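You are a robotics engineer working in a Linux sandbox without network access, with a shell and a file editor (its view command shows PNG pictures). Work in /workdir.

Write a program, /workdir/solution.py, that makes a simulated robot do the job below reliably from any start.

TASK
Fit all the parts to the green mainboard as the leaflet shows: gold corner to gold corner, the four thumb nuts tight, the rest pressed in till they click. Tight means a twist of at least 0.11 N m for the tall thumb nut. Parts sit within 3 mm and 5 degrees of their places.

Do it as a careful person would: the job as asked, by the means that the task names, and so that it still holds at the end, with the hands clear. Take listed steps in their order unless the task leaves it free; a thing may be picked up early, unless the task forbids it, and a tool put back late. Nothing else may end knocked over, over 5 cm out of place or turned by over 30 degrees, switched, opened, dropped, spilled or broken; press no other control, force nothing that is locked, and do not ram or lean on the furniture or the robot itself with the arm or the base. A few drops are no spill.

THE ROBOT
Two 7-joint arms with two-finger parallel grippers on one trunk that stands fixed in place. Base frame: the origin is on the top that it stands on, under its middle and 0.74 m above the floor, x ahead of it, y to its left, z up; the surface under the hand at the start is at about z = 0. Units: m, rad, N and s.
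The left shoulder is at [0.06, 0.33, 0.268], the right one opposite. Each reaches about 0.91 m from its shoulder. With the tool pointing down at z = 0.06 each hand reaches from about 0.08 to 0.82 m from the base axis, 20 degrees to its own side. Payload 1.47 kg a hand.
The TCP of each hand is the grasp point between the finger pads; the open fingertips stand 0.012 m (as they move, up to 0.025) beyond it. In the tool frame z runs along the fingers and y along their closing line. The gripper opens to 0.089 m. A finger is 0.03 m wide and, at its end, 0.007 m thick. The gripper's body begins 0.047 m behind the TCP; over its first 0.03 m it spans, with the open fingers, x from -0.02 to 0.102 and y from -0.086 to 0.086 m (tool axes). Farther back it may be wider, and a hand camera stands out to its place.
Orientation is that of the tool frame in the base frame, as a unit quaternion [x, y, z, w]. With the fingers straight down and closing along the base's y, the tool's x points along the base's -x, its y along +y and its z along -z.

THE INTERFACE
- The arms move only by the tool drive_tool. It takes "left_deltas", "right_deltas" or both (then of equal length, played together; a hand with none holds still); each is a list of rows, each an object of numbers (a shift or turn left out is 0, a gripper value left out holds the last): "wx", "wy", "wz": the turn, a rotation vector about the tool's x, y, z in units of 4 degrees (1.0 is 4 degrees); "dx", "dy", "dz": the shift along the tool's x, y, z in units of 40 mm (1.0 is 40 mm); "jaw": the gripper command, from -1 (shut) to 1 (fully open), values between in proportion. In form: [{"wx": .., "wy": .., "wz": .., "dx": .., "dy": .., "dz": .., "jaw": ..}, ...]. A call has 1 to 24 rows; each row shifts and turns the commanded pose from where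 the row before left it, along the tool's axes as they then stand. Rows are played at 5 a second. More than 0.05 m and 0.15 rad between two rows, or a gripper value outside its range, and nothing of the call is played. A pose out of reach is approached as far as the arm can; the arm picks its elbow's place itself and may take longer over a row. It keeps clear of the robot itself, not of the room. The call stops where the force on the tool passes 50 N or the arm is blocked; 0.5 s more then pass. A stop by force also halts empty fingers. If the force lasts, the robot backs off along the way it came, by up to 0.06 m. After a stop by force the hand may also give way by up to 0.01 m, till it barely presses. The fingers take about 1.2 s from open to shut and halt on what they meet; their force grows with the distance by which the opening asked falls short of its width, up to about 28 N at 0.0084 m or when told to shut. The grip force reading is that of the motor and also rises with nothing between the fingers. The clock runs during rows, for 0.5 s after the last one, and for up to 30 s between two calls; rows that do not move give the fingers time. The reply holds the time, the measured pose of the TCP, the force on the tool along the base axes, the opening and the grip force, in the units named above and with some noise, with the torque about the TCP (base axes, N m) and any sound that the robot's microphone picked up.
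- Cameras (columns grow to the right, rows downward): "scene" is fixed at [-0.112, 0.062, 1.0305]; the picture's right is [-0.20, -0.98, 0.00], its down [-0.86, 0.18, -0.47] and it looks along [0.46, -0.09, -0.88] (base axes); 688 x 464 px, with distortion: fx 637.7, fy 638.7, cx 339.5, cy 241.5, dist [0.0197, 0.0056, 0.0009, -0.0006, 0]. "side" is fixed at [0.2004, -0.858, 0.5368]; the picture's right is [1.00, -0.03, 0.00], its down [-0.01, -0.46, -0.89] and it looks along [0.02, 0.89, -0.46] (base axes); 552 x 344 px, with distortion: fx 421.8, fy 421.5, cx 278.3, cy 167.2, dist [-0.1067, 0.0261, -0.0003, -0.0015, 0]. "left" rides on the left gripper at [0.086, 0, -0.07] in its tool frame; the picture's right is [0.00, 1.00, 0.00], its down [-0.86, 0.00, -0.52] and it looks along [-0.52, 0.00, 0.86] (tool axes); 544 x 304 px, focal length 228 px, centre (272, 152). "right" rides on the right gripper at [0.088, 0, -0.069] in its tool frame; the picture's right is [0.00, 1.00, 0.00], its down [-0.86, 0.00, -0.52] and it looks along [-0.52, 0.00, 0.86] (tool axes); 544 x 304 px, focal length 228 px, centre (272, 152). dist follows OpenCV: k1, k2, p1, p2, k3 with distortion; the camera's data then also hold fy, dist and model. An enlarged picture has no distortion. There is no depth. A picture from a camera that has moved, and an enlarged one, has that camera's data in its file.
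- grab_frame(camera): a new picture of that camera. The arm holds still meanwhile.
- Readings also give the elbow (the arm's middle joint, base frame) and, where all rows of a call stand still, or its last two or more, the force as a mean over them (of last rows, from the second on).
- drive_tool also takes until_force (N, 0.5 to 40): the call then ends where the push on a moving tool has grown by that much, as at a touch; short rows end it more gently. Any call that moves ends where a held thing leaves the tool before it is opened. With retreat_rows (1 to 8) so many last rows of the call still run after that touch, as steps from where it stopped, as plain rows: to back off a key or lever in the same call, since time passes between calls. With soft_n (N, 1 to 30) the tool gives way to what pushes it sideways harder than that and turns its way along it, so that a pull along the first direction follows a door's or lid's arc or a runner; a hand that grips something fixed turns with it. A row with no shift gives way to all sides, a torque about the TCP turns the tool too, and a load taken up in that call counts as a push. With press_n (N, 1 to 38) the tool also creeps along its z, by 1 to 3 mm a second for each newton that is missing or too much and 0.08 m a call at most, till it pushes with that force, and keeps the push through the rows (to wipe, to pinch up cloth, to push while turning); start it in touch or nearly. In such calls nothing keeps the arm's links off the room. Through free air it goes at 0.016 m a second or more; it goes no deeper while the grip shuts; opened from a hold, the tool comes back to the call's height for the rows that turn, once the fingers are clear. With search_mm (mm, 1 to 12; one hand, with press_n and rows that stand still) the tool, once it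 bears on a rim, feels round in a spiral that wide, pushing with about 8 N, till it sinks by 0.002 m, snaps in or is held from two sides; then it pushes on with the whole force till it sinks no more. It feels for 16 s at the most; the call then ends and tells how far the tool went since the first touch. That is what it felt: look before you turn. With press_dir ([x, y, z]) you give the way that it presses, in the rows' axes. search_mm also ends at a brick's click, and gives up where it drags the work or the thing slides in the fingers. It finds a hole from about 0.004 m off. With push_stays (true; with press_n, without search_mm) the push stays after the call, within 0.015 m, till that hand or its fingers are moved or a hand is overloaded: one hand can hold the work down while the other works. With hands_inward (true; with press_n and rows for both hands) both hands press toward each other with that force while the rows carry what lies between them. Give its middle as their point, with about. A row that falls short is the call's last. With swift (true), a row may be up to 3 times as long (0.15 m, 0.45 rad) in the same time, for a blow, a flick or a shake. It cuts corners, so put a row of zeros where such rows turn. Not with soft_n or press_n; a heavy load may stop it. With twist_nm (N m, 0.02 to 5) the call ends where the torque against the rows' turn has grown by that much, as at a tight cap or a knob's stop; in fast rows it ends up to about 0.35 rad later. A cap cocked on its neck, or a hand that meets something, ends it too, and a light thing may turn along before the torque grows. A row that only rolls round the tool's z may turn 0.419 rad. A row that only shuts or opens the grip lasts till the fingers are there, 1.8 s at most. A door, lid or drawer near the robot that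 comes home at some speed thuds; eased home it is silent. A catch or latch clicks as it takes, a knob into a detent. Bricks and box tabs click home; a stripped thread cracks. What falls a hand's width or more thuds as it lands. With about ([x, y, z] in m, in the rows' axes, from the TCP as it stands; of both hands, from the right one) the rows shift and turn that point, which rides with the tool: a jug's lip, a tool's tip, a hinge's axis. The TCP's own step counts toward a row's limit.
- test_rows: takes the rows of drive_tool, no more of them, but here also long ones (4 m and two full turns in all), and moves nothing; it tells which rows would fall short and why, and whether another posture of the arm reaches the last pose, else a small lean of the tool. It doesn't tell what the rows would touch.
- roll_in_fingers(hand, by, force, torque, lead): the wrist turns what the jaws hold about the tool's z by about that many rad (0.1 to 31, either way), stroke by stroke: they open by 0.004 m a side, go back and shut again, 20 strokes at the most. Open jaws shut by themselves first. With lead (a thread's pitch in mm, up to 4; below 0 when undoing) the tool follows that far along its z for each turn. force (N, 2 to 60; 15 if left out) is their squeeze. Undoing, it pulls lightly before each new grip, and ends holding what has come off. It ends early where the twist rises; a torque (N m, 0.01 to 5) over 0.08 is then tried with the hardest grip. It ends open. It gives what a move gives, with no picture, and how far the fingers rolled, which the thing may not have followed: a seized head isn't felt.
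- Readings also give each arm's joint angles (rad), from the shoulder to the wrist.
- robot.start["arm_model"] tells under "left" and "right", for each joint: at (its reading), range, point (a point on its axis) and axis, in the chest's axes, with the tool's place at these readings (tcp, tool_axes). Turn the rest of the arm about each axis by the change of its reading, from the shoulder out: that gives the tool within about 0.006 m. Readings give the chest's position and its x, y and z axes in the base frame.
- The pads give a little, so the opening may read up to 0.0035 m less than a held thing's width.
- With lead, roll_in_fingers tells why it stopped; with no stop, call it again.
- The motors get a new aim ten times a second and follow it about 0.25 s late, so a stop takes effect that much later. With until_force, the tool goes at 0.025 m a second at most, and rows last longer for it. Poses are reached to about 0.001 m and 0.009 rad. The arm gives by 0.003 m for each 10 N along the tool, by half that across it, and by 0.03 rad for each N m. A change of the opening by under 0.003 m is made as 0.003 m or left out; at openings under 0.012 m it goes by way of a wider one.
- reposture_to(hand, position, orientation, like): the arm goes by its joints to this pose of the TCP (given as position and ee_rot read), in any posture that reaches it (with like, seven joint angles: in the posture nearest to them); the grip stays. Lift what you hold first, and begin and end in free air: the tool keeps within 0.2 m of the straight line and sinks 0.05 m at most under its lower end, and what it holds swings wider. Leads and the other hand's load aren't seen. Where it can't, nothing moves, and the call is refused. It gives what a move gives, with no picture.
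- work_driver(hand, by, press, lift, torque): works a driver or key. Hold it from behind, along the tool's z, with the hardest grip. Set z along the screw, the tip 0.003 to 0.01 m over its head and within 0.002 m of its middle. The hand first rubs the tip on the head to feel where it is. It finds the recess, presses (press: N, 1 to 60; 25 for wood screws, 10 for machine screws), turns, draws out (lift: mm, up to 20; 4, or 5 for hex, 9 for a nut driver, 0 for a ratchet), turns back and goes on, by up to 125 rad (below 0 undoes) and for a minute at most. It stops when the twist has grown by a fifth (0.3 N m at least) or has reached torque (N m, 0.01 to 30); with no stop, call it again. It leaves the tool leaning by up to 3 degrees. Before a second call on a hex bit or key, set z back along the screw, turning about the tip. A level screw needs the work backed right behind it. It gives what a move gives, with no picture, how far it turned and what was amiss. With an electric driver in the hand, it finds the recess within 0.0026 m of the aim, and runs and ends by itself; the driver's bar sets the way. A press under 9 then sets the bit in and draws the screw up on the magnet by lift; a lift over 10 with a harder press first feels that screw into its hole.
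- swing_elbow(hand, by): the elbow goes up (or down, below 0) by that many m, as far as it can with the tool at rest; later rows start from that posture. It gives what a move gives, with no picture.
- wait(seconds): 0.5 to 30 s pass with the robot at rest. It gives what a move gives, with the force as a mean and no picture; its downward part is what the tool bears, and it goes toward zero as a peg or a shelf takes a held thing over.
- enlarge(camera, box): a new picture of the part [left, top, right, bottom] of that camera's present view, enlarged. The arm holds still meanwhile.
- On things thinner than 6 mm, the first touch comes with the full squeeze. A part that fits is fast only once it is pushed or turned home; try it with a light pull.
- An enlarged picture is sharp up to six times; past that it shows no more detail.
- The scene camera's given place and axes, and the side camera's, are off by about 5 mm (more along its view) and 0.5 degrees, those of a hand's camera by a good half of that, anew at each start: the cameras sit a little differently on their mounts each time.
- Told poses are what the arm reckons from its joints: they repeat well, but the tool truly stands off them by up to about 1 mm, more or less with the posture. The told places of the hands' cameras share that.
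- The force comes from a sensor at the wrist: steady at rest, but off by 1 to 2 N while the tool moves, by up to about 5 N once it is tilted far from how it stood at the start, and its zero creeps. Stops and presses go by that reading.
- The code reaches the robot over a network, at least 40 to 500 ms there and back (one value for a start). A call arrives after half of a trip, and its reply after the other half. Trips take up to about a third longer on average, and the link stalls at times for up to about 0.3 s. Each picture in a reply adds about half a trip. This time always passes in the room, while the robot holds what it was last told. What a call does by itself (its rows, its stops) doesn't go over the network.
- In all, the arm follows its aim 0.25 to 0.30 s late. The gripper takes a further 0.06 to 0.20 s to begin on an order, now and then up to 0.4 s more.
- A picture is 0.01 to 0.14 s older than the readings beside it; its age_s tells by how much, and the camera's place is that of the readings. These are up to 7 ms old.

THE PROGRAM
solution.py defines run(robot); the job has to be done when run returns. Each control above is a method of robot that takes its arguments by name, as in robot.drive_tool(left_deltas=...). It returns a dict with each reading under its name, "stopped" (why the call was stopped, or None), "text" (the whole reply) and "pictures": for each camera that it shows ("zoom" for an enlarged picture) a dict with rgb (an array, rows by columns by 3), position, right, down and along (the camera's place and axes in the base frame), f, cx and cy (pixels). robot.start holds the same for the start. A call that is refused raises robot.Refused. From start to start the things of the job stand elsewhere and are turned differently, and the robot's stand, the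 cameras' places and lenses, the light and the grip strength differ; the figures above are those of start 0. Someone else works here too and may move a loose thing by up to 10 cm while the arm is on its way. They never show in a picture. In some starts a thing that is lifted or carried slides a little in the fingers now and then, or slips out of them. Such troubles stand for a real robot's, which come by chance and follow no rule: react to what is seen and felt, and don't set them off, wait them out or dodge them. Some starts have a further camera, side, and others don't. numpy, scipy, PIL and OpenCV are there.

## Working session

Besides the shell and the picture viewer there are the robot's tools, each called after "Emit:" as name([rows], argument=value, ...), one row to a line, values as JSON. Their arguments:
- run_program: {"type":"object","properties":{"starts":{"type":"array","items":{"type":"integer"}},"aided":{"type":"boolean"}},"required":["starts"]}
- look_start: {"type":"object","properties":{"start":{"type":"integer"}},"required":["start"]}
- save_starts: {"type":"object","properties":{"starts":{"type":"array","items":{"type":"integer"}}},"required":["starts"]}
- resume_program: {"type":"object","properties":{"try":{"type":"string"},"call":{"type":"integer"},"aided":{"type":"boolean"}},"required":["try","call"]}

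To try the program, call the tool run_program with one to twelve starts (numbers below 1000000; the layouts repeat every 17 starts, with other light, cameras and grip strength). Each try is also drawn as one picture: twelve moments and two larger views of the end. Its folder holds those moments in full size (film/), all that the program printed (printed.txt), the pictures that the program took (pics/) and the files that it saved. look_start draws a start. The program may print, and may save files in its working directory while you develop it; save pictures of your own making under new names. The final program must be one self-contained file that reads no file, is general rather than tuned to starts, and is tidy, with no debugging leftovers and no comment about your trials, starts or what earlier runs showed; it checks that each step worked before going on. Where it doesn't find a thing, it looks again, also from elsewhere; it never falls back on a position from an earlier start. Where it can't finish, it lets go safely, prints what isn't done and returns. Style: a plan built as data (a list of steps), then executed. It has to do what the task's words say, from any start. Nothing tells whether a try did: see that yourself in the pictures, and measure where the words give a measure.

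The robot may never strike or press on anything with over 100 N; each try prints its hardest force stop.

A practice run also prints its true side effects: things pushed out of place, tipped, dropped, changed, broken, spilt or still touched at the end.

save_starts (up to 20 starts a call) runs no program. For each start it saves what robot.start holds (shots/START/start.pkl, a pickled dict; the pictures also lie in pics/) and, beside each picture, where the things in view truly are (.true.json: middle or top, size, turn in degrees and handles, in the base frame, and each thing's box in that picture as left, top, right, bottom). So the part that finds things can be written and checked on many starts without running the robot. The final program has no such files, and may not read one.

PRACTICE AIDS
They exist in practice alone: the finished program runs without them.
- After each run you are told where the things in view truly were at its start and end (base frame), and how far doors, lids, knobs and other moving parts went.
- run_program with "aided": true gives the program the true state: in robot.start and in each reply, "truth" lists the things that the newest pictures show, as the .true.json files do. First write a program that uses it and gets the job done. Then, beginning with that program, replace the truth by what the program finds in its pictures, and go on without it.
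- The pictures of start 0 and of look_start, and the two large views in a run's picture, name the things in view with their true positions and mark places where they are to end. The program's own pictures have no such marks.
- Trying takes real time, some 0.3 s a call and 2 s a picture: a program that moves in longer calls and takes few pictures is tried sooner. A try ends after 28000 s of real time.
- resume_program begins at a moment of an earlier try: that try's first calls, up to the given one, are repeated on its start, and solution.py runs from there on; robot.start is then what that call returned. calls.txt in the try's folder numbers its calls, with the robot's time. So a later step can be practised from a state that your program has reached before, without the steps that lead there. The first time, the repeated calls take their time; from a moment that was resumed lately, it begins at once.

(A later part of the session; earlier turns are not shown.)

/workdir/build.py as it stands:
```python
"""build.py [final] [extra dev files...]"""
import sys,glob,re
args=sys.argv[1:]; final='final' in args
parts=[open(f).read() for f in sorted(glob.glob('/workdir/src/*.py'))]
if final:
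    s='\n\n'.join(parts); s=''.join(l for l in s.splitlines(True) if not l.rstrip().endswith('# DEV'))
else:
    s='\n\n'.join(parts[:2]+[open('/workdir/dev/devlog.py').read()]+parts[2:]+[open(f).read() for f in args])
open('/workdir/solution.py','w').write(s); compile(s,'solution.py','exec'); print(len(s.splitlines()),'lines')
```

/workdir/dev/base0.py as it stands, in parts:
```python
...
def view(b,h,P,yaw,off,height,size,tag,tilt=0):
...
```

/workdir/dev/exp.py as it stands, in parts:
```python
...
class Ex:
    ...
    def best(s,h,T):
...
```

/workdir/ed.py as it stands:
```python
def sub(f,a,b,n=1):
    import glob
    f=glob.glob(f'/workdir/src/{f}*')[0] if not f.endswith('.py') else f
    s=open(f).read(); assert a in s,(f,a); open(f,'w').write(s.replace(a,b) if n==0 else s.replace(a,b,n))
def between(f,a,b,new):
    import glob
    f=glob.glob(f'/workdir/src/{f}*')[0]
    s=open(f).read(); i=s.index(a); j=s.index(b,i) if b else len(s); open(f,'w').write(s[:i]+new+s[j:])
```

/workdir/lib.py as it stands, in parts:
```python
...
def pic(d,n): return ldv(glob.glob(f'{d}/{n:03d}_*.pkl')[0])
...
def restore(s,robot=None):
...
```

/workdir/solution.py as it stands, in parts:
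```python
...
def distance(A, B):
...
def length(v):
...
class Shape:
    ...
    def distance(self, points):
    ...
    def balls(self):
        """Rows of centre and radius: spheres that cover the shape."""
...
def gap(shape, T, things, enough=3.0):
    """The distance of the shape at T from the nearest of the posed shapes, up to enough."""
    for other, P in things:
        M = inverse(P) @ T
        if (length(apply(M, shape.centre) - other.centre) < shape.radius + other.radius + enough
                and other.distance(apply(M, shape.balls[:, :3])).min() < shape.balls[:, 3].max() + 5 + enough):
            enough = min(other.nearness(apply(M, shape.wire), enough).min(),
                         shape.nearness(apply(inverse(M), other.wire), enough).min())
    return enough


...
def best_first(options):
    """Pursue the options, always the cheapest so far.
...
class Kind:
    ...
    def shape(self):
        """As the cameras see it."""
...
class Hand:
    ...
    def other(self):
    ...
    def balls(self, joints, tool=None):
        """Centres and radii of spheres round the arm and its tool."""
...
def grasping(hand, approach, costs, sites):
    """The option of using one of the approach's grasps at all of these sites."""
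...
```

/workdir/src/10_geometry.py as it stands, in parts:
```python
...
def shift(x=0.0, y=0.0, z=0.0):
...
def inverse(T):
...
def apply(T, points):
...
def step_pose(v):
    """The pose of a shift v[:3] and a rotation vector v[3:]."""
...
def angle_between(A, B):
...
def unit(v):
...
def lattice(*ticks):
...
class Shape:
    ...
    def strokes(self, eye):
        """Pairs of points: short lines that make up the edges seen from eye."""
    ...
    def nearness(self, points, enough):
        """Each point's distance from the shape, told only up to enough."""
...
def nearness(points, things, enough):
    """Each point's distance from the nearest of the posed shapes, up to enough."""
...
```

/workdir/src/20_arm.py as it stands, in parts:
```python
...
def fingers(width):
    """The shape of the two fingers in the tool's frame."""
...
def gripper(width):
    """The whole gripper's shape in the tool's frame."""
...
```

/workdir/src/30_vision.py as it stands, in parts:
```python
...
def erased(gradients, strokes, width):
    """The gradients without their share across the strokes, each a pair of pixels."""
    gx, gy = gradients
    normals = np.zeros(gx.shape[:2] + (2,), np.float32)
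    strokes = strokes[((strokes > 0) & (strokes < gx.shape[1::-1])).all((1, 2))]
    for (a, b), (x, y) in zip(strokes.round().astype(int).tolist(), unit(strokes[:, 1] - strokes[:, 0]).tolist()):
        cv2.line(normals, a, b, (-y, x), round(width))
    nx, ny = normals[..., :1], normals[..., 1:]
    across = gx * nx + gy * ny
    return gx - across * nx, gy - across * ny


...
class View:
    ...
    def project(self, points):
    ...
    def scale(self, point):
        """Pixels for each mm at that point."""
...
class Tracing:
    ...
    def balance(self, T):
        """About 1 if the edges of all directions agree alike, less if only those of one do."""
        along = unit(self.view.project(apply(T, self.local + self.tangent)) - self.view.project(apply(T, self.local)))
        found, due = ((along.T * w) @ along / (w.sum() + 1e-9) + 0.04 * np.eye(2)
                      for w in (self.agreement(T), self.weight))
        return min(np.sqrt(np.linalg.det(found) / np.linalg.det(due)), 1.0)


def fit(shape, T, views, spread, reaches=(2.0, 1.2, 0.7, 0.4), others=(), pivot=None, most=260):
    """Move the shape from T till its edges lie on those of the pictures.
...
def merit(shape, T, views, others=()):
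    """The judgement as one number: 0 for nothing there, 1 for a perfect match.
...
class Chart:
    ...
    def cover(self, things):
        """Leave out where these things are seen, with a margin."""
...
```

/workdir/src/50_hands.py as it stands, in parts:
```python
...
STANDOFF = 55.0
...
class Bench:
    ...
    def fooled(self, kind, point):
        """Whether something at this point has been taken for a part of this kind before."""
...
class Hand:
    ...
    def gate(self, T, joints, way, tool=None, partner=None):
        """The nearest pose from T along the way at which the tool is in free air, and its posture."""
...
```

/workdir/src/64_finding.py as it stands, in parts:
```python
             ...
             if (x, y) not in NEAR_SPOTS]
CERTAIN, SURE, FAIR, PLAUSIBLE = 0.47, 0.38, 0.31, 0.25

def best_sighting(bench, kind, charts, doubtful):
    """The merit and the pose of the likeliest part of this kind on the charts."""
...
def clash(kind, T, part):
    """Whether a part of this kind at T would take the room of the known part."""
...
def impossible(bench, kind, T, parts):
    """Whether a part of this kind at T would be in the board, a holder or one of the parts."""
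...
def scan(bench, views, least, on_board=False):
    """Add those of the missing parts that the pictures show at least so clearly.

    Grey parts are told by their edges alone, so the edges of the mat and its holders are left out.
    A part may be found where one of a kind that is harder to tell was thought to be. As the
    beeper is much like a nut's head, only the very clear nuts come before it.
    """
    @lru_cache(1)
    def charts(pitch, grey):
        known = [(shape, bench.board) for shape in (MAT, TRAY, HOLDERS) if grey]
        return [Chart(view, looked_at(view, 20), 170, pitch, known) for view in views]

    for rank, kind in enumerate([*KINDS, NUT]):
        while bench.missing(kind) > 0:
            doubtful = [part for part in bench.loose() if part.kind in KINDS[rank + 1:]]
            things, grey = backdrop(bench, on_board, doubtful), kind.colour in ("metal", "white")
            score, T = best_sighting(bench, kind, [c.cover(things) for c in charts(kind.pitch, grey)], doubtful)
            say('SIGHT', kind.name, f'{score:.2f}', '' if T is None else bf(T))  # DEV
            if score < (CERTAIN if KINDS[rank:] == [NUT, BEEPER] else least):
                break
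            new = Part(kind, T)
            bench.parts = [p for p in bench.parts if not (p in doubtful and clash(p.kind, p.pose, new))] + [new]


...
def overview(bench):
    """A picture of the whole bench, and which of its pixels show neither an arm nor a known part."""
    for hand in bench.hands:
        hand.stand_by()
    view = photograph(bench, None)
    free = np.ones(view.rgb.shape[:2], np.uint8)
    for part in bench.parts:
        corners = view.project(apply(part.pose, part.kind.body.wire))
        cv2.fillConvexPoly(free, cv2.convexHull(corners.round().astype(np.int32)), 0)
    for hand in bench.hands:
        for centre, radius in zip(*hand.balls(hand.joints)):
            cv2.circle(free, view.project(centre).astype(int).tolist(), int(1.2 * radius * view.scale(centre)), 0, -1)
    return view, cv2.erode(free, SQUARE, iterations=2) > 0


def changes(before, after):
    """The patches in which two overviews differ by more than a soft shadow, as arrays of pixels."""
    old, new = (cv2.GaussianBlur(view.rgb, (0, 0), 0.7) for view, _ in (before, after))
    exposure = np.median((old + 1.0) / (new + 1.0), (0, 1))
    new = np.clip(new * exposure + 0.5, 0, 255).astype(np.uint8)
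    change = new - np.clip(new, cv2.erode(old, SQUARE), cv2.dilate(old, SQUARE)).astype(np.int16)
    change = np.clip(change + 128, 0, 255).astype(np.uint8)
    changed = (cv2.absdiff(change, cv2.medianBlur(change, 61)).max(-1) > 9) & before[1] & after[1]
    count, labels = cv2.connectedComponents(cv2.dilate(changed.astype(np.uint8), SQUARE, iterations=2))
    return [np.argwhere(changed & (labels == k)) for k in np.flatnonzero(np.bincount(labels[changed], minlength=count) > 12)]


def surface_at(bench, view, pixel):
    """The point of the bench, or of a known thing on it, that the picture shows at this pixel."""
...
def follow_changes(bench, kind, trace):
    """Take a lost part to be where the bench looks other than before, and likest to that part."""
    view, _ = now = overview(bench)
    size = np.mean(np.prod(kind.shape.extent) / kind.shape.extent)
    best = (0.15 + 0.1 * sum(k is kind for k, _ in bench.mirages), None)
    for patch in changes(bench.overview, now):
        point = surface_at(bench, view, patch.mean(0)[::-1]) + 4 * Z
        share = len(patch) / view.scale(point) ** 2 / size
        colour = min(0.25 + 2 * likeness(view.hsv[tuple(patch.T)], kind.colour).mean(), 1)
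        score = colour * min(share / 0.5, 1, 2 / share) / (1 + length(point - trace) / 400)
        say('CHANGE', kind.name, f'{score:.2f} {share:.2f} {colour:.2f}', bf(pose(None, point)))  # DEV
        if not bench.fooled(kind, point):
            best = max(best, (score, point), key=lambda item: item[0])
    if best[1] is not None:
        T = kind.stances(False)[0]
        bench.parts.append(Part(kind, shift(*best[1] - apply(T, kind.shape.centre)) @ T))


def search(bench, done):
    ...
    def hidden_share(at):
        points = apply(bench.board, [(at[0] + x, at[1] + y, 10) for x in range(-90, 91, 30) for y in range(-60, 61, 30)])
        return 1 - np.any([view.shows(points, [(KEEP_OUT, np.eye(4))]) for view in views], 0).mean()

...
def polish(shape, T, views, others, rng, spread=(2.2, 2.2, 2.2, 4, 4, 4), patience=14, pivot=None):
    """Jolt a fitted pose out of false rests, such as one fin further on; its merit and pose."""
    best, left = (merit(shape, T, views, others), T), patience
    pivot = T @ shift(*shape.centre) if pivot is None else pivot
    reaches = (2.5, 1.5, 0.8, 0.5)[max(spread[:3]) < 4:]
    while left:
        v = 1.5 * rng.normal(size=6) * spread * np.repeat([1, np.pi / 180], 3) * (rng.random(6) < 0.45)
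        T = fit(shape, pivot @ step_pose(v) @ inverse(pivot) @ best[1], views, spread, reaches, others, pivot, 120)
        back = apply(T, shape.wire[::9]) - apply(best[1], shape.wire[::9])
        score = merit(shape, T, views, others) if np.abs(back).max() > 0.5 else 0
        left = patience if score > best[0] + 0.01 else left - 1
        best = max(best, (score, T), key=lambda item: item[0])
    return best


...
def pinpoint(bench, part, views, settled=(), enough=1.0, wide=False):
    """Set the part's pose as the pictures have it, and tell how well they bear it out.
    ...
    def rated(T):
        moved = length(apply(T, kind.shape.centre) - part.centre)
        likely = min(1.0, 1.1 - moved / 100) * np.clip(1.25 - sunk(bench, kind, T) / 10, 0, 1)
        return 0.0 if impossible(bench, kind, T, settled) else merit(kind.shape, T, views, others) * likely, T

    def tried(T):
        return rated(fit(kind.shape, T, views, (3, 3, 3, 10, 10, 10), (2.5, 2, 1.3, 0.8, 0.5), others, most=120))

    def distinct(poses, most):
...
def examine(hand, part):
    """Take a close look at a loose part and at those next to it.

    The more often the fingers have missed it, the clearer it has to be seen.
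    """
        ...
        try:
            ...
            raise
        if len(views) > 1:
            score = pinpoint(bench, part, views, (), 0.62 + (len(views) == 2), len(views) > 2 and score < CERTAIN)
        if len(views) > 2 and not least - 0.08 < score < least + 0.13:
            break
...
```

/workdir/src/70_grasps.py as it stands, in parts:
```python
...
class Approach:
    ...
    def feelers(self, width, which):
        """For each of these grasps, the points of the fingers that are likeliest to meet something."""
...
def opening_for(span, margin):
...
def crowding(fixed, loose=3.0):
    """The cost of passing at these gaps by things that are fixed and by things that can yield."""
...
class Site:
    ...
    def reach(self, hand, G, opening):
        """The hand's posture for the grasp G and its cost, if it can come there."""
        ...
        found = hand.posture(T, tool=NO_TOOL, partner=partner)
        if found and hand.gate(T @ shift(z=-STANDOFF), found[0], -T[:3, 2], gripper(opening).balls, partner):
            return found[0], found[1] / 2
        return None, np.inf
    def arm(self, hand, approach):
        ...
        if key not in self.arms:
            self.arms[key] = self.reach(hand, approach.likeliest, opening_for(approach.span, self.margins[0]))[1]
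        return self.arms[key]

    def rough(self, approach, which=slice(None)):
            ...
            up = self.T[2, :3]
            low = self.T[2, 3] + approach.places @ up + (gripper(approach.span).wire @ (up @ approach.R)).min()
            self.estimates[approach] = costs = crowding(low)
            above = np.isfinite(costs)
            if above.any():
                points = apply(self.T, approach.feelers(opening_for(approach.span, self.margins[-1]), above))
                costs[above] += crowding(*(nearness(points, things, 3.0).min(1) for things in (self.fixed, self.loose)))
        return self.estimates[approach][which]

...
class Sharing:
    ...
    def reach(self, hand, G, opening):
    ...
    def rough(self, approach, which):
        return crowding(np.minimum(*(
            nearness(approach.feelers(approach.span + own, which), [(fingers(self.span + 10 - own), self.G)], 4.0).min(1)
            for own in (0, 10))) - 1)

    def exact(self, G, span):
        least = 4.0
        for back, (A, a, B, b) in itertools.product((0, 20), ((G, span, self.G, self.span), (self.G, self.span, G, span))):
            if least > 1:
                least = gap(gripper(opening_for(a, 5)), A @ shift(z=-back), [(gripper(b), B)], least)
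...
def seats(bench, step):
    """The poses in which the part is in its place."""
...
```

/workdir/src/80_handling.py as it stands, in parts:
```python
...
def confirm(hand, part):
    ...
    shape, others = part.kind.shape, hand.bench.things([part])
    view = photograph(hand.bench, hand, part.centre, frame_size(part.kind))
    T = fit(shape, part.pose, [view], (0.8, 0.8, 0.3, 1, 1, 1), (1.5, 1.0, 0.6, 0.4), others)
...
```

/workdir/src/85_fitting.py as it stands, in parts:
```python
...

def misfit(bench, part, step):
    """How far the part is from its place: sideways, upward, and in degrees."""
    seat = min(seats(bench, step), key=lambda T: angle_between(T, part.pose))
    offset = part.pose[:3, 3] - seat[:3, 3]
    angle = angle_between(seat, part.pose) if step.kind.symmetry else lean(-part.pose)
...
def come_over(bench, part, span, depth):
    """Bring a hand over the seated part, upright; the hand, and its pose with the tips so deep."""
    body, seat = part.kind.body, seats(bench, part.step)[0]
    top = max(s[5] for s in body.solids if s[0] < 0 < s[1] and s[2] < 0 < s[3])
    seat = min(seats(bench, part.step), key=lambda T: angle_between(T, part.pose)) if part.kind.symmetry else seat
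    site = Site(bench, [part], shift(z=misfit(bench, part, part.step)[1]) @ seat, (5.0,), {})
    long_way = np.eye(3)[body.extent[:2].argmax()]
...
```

```bash
cd /workdir
awk 'length>100 && !/# DEV$/ {n[FILENAME]++; if(length>110) m++} END{for(f in n) print f,n[f]; print m}' src/*.py; which black ruff yapf autopep8 pycodestyle; sleep 200; cat /tmp/p0.txt /tmp/p1.txt | cut -c1-170
```

```text
src/62_survey.py 2
src/30_vision.py 7
src/85_fitting.py 4
src/64_finding.py 20
src/10_geometry.py 1
src/70_grasps.py 22
src/50_hands.py 12
src/90_run.py 1
src/20_arm.py 2
src/80_handling.py 11
src/40_models.py 4
19
024_start85 110 thumb nut 0.17 0.17 (np.float64(230.1), 87, 87) SETBACK the thumb nut is not w [ 282.  -310.1    2.7] r[ 62.4 -62.6  73.2] 2.3
024_start93 278 network card 0.51 0.59 (np.float64(0.5), 1, 1) SETBACK the fingers cannot get [-183.    -8.3   31.1] r[55.3 98.  80.1] 3.1
024_start85 106 thumb nut 0.19 0.18 (np.float64(316.3), 62, 63) SETBACK the thumb nut is not w [ 589.3 -161.4  130.7] r[ 62.4 -62.6  73.2] 2.4
024_start90 240 boot module 0.14 0.02 None SETBACK the boot module is not [  2.5 137.6 -13.5] r[-0. -0. 90.] 4.2
024_start90 478 network card 0.33 0.32 (np.float64(3.9), 4, 4) SETBACK the fingers cannot get [ -4.5 175.3   9.6] r[79.1 -7.5  3.6] 3.7which: no black in (/usr/local/sbin:/usr/local/bin:/usr/sbin:/usr/bin:/sbin:/bin)
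which: no ruff in (/usr/local/sbin:/usr/local/bin:/usr/sbin:/usr/bin:/sbin:/bin)
which: no yapf in (/usr/local/sbin:/usr/local/bin:/usr/sbin:/usr/bin:/sbin:/bin)
which: no autopep8 in (/usr/local/sbin:/usr/local/bin:/usr/sbin:/usr/bin:/sbin:/bin)
which: no pycodestyle in (/usr/local/sbin:/usr/local/bin:/usr/sbin:/usr/bin:/sbin:/bin)
```

```bash
cd /workdir; cat > /tmp/e.py <<'E'
from ed import *
sub('30','''    for (a, b), (x, y) in zip(strokes.round().astype(int).tolist(), unit(strokes[:, 1] - strokes[:, 0]).tolist()):
''','''    ways = unit(strokes[:, 1] - strokes[:, 0])
    for (a, b), (x, y) in zip(strokes.round().astype(int).tolist(), ways.tolist()):
''')
sub('30','''        along = unit(self.view.project(apply(T, self.local + self.tangent)) - self.view.project(apply(T, self.local)))
''','''        start, end = (self.view.project(apply(T, p)) for p in (self.local, self.local + self.tangent))
        along = unit(end - start)
''')
sub('64','''            score, T = best_sighting(bench, kind, [c.cover(things) for c in charts(kind.pitch, grey)], doubtful)
''','''            covered = [chart.cover(things) for chart in charts(kind.pitch, grey)]
            score, T = best_sighting(bench, kind, covered, doubtful)
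''')
sub('64','''            bench.parts = [p for p in bench.parts if not (p in doubtful and clash(p.kind, p.pose, new))] + [new]
''','''            ousted = [part for part in doubtful if clash(part.kind, part.pose, new)]
            bench.parts = [part for part in bench.parts if part not in ousted] + [new]
''')
sub('64','''            cv2.circle(free, view.project(centre).astype(int).tolist(), int(1.2 * radius * view.scale(centre)), 0, -1)
''','''            pixel = view.project(centre).astype(int).tolist()
            cv2.circle(free, pixel, int(1.2 * radius * view.scale(centre)), 0, -1)
''')
sub('64','''    return [np.argwhere(changed & (labels == k)) for k in np.flatnonzero(np.bincount(labels[changed], minlength=count) > 12)]
''','''    sizes = np.bincount(labels[changed], minlength=count)
    return [np.argwhere(changed & (labels == k)) for k in np.flatnonzero(sizes > 12)]
''')
sub('64','''        points = apply(bench.board, [(at[0] + x, at[1] + y, 10) for x in range(-90, 91, 30) for y in range(-60, 61, 30)])
''','''        points = apply(bench.board, lattice(range(-90, 91, 30), range(-60, 61, 30), [10]) + (*at, 0))
''')
sub('64','''        return 0.0 if impossible(bench, kind, T, settled) else merit(kind.shape, T, views, others) * likely, T
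''','''        if impossible(bench, kind, T, settled):
            return 0.0, T
        return merit(kind.shape, T, views, others) * likely, T
''')
sub('64','''        return rated(fit(kind.shape, T, views, (3, 3, 3, 10, 10, 10), (2.5, 2, 1.3, 0.8, 0.5), others, most=120))
''','''        reaches = (2.5, 2, 1.3, 0.8, 0.5)
        return rated(fit(kind.shape, T, views, (3, 3, 3, 10, 10, 10), reaches, others, most=120))
''')
sub('64','''            score = pinpoint(bench, part, views, (), 0.62 + (len(views) == 2), len(views) > 2 and score < CERTAIN)
''','''            score = pinpoint(bench, part, views, enough=0.62 if len(views) > 2 else 1.0,
                             wide=len(views) > 2 and score < CERTAIN)
''')
sub('64','''        T = fit(shape, pivot @ step_pose(v) @ inverse(pivot) @ best[1], views, spread, reaches, others, pivot, 120)
''','''        jolted = pivot @ step_pose(v) @ inverse(pivot) @ best[1]
        T = fit(shape, jolted, views, spread, reaches, others, pivot, 120)
''')
sub('70','''            low = self.T[2, 3] + approach.places @ up + (gripper(approach.span).wire @ (up @ approach.R)).min()
            self.estimates[approach] = costs = crowding(low)
''','''            lowest = (gripper(approach.span).wire @ (up @ approach.R)).min()
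            self.estimates[approach] = costs = crowding(self.T[2, 3] + approach.places @ up + lowest)
''')
sub('70','''                points = apply(self.T, approach.feelers(opening_for(approach.span, self.margins[-1]), above))
                costs[above] += crowding(*(nearness(points, things, 3.0).min(1) for things in (self.fixed, self.loose)))
''','''                opening = opening_for(approach.span, self.margins[-1])
                points = apply(self.T, approach.feelers(opening, above))
                costs[above] += crowding(*(nearness(points, things, 3.0).min(1)
                                           for things in (self.fixed, self.loose)))
''')
sub('70','''        return crowding(np.minimum(*(
            nearness(approach.feelers(approach.span + own, which), [(fingers(self.span + 10 - own), self.G)], 4.0).min(1)
            for own in (0, 10))) - 1)
''','''        gaps = (nearness(approach.feelers(approach.span + own, which),
                         [(fingers(self.span + 10 - own), self.G)], 4.0).min(1) for own in (0, 10))
        return crowding(np.minimum(*gaps) - 1)
''')
sub('70','''        least = 4.0
        for back, (A, a, B, b) in itertools.product((0, 20), ((G, span, self.G, self.span), (self.G, self.span, G, span))):
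''','''        least, holds = 4.0, ((G, span), (self.G, self.span))
        for back, ((A, a), (B, b)) in itertools.product((0, 20), (holds, holds[::-1])):
''')
sub('70','''            self.arms[key] = self.reach(hand, approach.likeliest, opening_for(approach.span, self.margins[0]))[1]
''','''            opening = opening_for(approach.span, self.margins[0])
            self.arms[key] = self.reach(hand, approach.likeliest, opening)[1]
''')
sub('70','''        if found and hand.gate(T @ shift(z=-STANDOFF), found[0], -T[:3, 2], gripper(opening).balls, partner):
''','''        hover = T @ shift(z=-STANDOFF)
        if found and hand.gate(hover, found[0], -T[:3, 2], gripper(opening).balls, partner):
''')
sub('85','''    body, seat = part.kind.body, seats(bench, part.step)[0]
''','''    body, seat = part.kind.body, nearest_seat(bench, part, part.step)
''')
sub('85','''    seat = min(seats(bench, part.step), key=lambda T: angle_between(T, part.pose)) if part.kind.symmetry else seat
''','')
sub('85','''    seat = min(seats(bench, part.step), key=lambda T: angle_between(T, part.pose))
''','''    seat = nearest_seat(bench, part, part.step)
''')
sub('85','''    seat = min(seats(bench, step), key=lambda T: angle_between(T, part.pose))
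''','''    seat = nearest_seat(bench, part, step)
''')
sub('85','''def misfit(''','''def nearest_seat(bench, part, step):
    return min(seats(bench, step), key=lambda T: angle_between(T, part.pose))


def misfit(''')
E
python /tmp/e.py; awk 'length>110 && !/# DEV$/ {print FILENAME": "FNR": "$0}' src/*.py; cat /tmp/p0.txt /tmp/p1.txt | cut -c1-170 | grep -v "not w"; pgrep -f t_pin2
```

```text
src/10_geometry.py: 299:                 and other.distance(apply(M, shape.balls[:, :3])).min() < shape.balls[:, 3].max() + 5 + enough):
src/70_grasps.py: 284:         yield from best_first(grasping(hand, a, costs + cost, [site, sharing]) for cost, sharing in takers(hand)
src/80_handling.py: 188:         room = min(gap(body, above @ hand.hold, things, 5.0), gap(gripper(hand.span + 16), above, things, 5.0))
024_start93 278 network card 0.51 0.59 (np.float64(0.5), 1, 1) SETBACK the fingers cannot get [-183.    -8.3   31.1] r[55.3 98.  80.1] 3.1
024_start94 87 narrow heat sink 0.29 0.11 None SETBACK the narrow heat sink i [-229.8  421.4   27. ] r[-0.  -0.  89.8] 2.7
024_start90 240 boot module 0.14 0.02 None SETBACK the boot module is not [  2.5 137.6 -13.5] r[-0. -0. 90.] 4.2
024_start90 478 network card 0.33 0.32 (np.float64(3.9), 4, 4) SETBACK the fingers cannot get [ -4.5 175.3   9.6] r[79.1 -7.5  3.6] 3.7
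024_start94 100 narrow heat sink 0.19 0.28 None SETBACK the narrow heat sink i [-153.1  223.8   19. ] r[-0.  -0.  89.8] 3.0
024_start94 169 memory stick 0.58 0.56 (np.float64(3.2), 1, 1) PICK right c10.5 ['Site'] tilt [-218.4  -48.3   14.6] r[ 0.   1.8 -0. ] 3.3
13089
13091
```

```bash
cd /workdir; pkill -f t_pin2; cat > /tmp/e.py <<'E'
from ed import *
sub('10','''        if (length(apply(M, shape.centre) - other.centre) < shape.radius + other.radius + enough
                and other.distance(apply(M, shape.balls[:, :3])).min() < shape.balls[:, 3].max() + 5 + enough):
''','''        if length(apply(M, shape.centre) - other.centre) >= shape.radius + other.radius + enough:
            continue
        if other.distance(apply(M, shape.balls[:, :3])).min() < shape.balls[:, 3].max() + 5 + enough:
''')
sub('70','''        yield from best_first(grasping(hand, a, costs + cost, [site, sharing]) for cost, sharing in takers(hand)
''','''        yield from best_first(grasping(hand, a, costs + cost, [site, sharing])
                              for cost, sharing in takers(hand)
''')
sub('80','''        room = min(gap(body, above @ hand.hold, things, 5.0), gap(gripper(hand.span + 16), above, things, 5.0))
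''','''        room = min(gap(body, above @ hand.hold, things, 5.0),
                   gap(gripper(hand.span + 16), above, things, 5.0))
''')
E
python /tmp/e.py; python build.py final; cat > t_unused.py <<'E'
import ast,collections,builtins
t=ast.parse(open('solution.py').read())
used=collections.Counter(n.id for n in ast.walk(t) if isinstance(n,ast.Name) and isinstance(n.ctx,ast.Load))
used.update(n.attr for n in ast.walk(t) if isinstance(n,ast.Attribute) and isinstance(n.ctx,ast.Load))
defs=set()
for n in ast.walk(t):
    if isinstance(n,(ast.FunctionDef,ast.ClassDef)): defs.add(n.name)
    if isinstance(n,ast.Name) and isinstance(n.ctx,ast.Store): defs.add(n.id)
    if isinstance(n,ast.Attribute) and isinstance(n.ctx,ast.Store): defs.add(n.attr)
    if isinstance(n,ast.alias): defs.add(n.asname or n.name)
    if isinstance(n,ast.arg): defs.add(n.arg)
    if isinstance(n,ast.ExceptHandler) and n.name: defs.add(n.name)
print('unused',sorted(d for d in defs if not used[d]))
print('undefined',sorted({n.id for n in ast.walk(t) if isinstance(n,ast.Name) and n.id not in defs and not hasattr(builtins,n.id)}))
for f in ast.walk(t):
    if isinstance(f,ast.FunctionDef):
        st={n.id for n in ast.walk(f) if isinstance(n,ast.Name) and isinstance(n.ctx,ast.Store)}|{a.arg for a in f.args.args}
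        ld={n.id for n in ast.walk(f) if isinstance(n,ast.Name) and isinstance(n.ctx,ast.Load)}
        if st-ld-{'_','self'}: print(f.name,st-ld-{'_','self'})
E
python t_unused.py; cat t_dry2.py | head -30
```

```text
2888 lines
unused ['_', '__init__', 'run']
undefined []
reach {'G', 'opening', 'hand'}
arm {'hand'}
"""dry run of the manipulation with perfect vision: t_dry2.py 'runs/014*' [step indices]"""
exec(open('fake.py').read())
import traceback,io,contextlib
fit=lambda shape,T,*a,**k:T
judge=lambda *a,**k:(.9,.9,.9)
polish=lambda shape,T,*a,**k:(.9,T)
marked_way=lambda k,T,*a:T
spun=lambda p,T,*a:T
pinpoint=lambda *a,**k:.9
SPAN=[0]; _close=close_on
def close_on(hand,part,g):
    SPAN[0]=g.span; _close(hand,part,g); SPAN[0]=0
    hand.hold=inverse(g.G)
class F2(Fake):
    def drive_tool(s,**k):
        h=[h for h in BB[0].hands if h.side+'_deltas' in k][0]; rows=k[h.side+'_deltas']; stop=None; text=''
        if 'jaw' in rows[0]:
            s.w[h.side]=max((rows[0]['jaw']+1)*44.5,SPAN[0] if rows[0]['jaw']==-1 else 0); s.t+=1.5; return s.rep()
        T=shift(*-h.bias)@h.aim; uf=k.get('until_force',0)
        for r in rows:
            T=T@step_pose(np.array([r.get(n,0) for n in ('dx','dy','dz','wx','wy','wz')])*[40,40,40,*np.radians([4,4,4])]); s.t+=.2
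        if uf>10: return s.rep(stopped='touch',text='heard: snap')
        if uf==6: T[2,3]+=6; stop='touch'
        if uf==5: T[2,3]+=8; stop='touch'
        if uf==3: T[2,3]+=7; stop='touch'
        q=postures(h.side,T,np.linspace(-3.03,3.03,720),0.02)
        if not len(q): raise s.Refused('reach')
        s.q[h.side]=q[((q-s.q[h.side])**2).sum(1).argmin()]
        return s.rep(stopped=stop)
    def roll_in_fingers(s,**k): s.t+=100; return s.rep(stopped='the twist at the wrist rose to the torque asked for')
```

```bash
cd /workdir; (timeout 500 python t_dry2.py 'runs/014_start[12]' 2>&1 | tail -8 | cut -c1-200) ; cat > /tmp/t.py <<'E'
exec(open('lib.py').read())
say=lambda *a:None
import re
def ov(d,n):
    v=pic(d,n); b=restore(v.d['state']); globals()['photograph']=lambda *a:v
    for h in b.hands: h.stand_by=lambda *a,**k:None
    return b,overview(b)
for d,a,c in (('runs/024_start90',232,237),('runs/024_start94',52,57),('runs/024_start94',52,61),('runs/024_start91',291,296)):
    _,A=ov(d,a); b,B=ov(d,c); P=changes(A,B)
    print(d,[(len(p),apply(inverse(b.board),surface_at(b,B[0],p.mean(0)[::-1])).round()) for p in P])
E
python /tmp/t.py
```

```text
runs/024_start90 [(168, array([ -4., 134.,   2.])), (181, array([374., -24.,   2.])), (144, array([499., -23.,   2.])), (152, array([560., -39., 130.])), (104, array([564., -95., 130.])), (2334, array([ 600., -164.,  130.]))]
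runs/024_start94 [(3426, array([432., 327.,   2.])), (29, array([203., 405.,   2.])), (7753, array([523., -26., 130.])), (182, array([347.,  61.,  98.])), (197, array([299., 137.,   2.])), (83, array([379.,  75., 142.])), (34, array([219.,  83.,  22.])), (58, array([459.,  16.,  98.])), (30, array([350.,  -0.,  14.])), (26, array([ 517., -123.,  130.])), (105, array([266., -75.,  10.])), (183, array([ 319., -372.,    2.])), (16, array([ 202., -369.,    2.]))]
runs/024_start94 [(3224, array([435., 328.,   2.])), (49, array([204., 403.,   2.])), (13, array([305., 287.,   2.])), (8811, array([517., -23., 122.])), (89, array([340.,  72.,  98.])), (111, array([379.,  75., 142.])), (199, array([297., 136.,   2.])), (32, array([219.,  84.,  22.])), (21, array([446.,  -0.,  34.])), (25, array([ 298., -112.,   10.])), (44, array([ 206., -137.,    2.])), (33, array([ 219., -174.,    2.])), (803, array([ 265., -368.,    2.]))]
runs/024_start91 [(31, array([-238.,   12.,   18.])), (40, array([-148.,   69.,   10.])), (666, array([-106.,  -10.,   38.])), (48, array([438.,  10.,  98.])), (17, array([519.,  -8., 130.])), (852, array([517., -88., 118.]))]
```

```bash
cd /workdir; cat > /tmp/e.py <<'E'
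from ed import *
sub('64','''        if not bench.fooled(kind, point):
            best = max(best, (score, point)''','''        if point[2] < HIGHEST_REST and not bench.fooled(kind, point):
            best = max(best, (score, point)''')
sub('64','''CERTAIN, SURE''','''HIGHEST_REST = 90.0
CERTAIN, SURE''')
E
python /tmp/e.py; ls -d runs/014*; tail -12 t_dry2.py | cut -c1-200; (timeout 550 python t_dry2.py "$(ls -d runs/014* | head -1)" 2>&1 | tail -5 | cut -c1-200)
```

```text
runs/014_start37
runs/014_start40
runs/014_start42
runs/014_start44
runs/014_start45
runs/014_start46
runs/014_start47
runs/014_start50
        try:
            with contextlib.redirect_stdout(io.StringIO()): ok=persevere(b,lambda:fit_part(b,step))
        except Exception: return out+[traceback.format_exc()[-900:]]
        t=time.process_time()-t
        if not ok or t>12 or any('SETB' in m for m in msg) or os.environ.get('ALL'): out.append(f'{st%17:2} {i} {step.kind.name[:6]} {"ok" if ok else "FAILED"} cpu{t:.0f} sim{r.t-t0:.0f} '+' | '.join(
        if not ok:
            for h in b.hands: h.held=None
            p=([p for p in b.parts if p.step is step]+b.loose(step.kind))[0]; p.step=step; p.fast=True; p.pose=seats(b,step)[0]
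    return out+[f'{st%17} sim {r.t:.0f} calls {r.n}']
if __name__=='__main__':
    from multiprocessing import Pool
    for r in Pool(2).imap(one,sorted(glob.glob(sys.argv[1]))): print('\n'.join(r))
 3 5 thumb  ok cpu14 sim303 PICK right c6.1 [Site, Sharing] tilt 51/150 11.0 [23.0, 21.0] [ 6.38 -1.71 22.4 ] | TAKE c0.8 tilt 0 20.0 [-3.86  1.04 29.4 ] | MEET 4.3 [190.8  89.8 144.6] r[-10.7 -74.4  
 3 6 thumb  ok cpu30 sim291 PICK left c9.1 [Site, Sharing] tilt 46/135 11.0 [18.0, 21.0] [ 3.85 -6.67 25.2 ] | TAKE c1.0 tilt 0 20.0 [-5.    8.66 29.4 ] | MEET 4.2 [-178.9  -12.1  142.3] r[ -79.7   25
 3 7 thumb  ok cpu19 sim314 PICK right c15.9 [Site] tilt 24/61 22.47371568612474 [29.47371568612474] [ 4.54 -1.5  22.68] | SETBACK the thumb nut had to be moved to a place with more room 0 | PICK righ
 3 14 beeper ok cpu21 sim151 VIEW right 5.4 1 | PICK left c21.2 [Site] tilt 18/90 18.769036974007278 [30.769036974007278] [ 2.9  -2.43 30.64] | SETBACK the beeper had to be moved to a place with more 
3 sim 2100 calls 800
```

```bash
cd /workdir; python build.py; rm -rf src_bak_025; cp -r src src_bak_025; df -h /workdir | tail -1; du -sh runs
```

```text
2953 lines
/dev/vda        252G   11G   71G  13% /
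8.8G	runs
```

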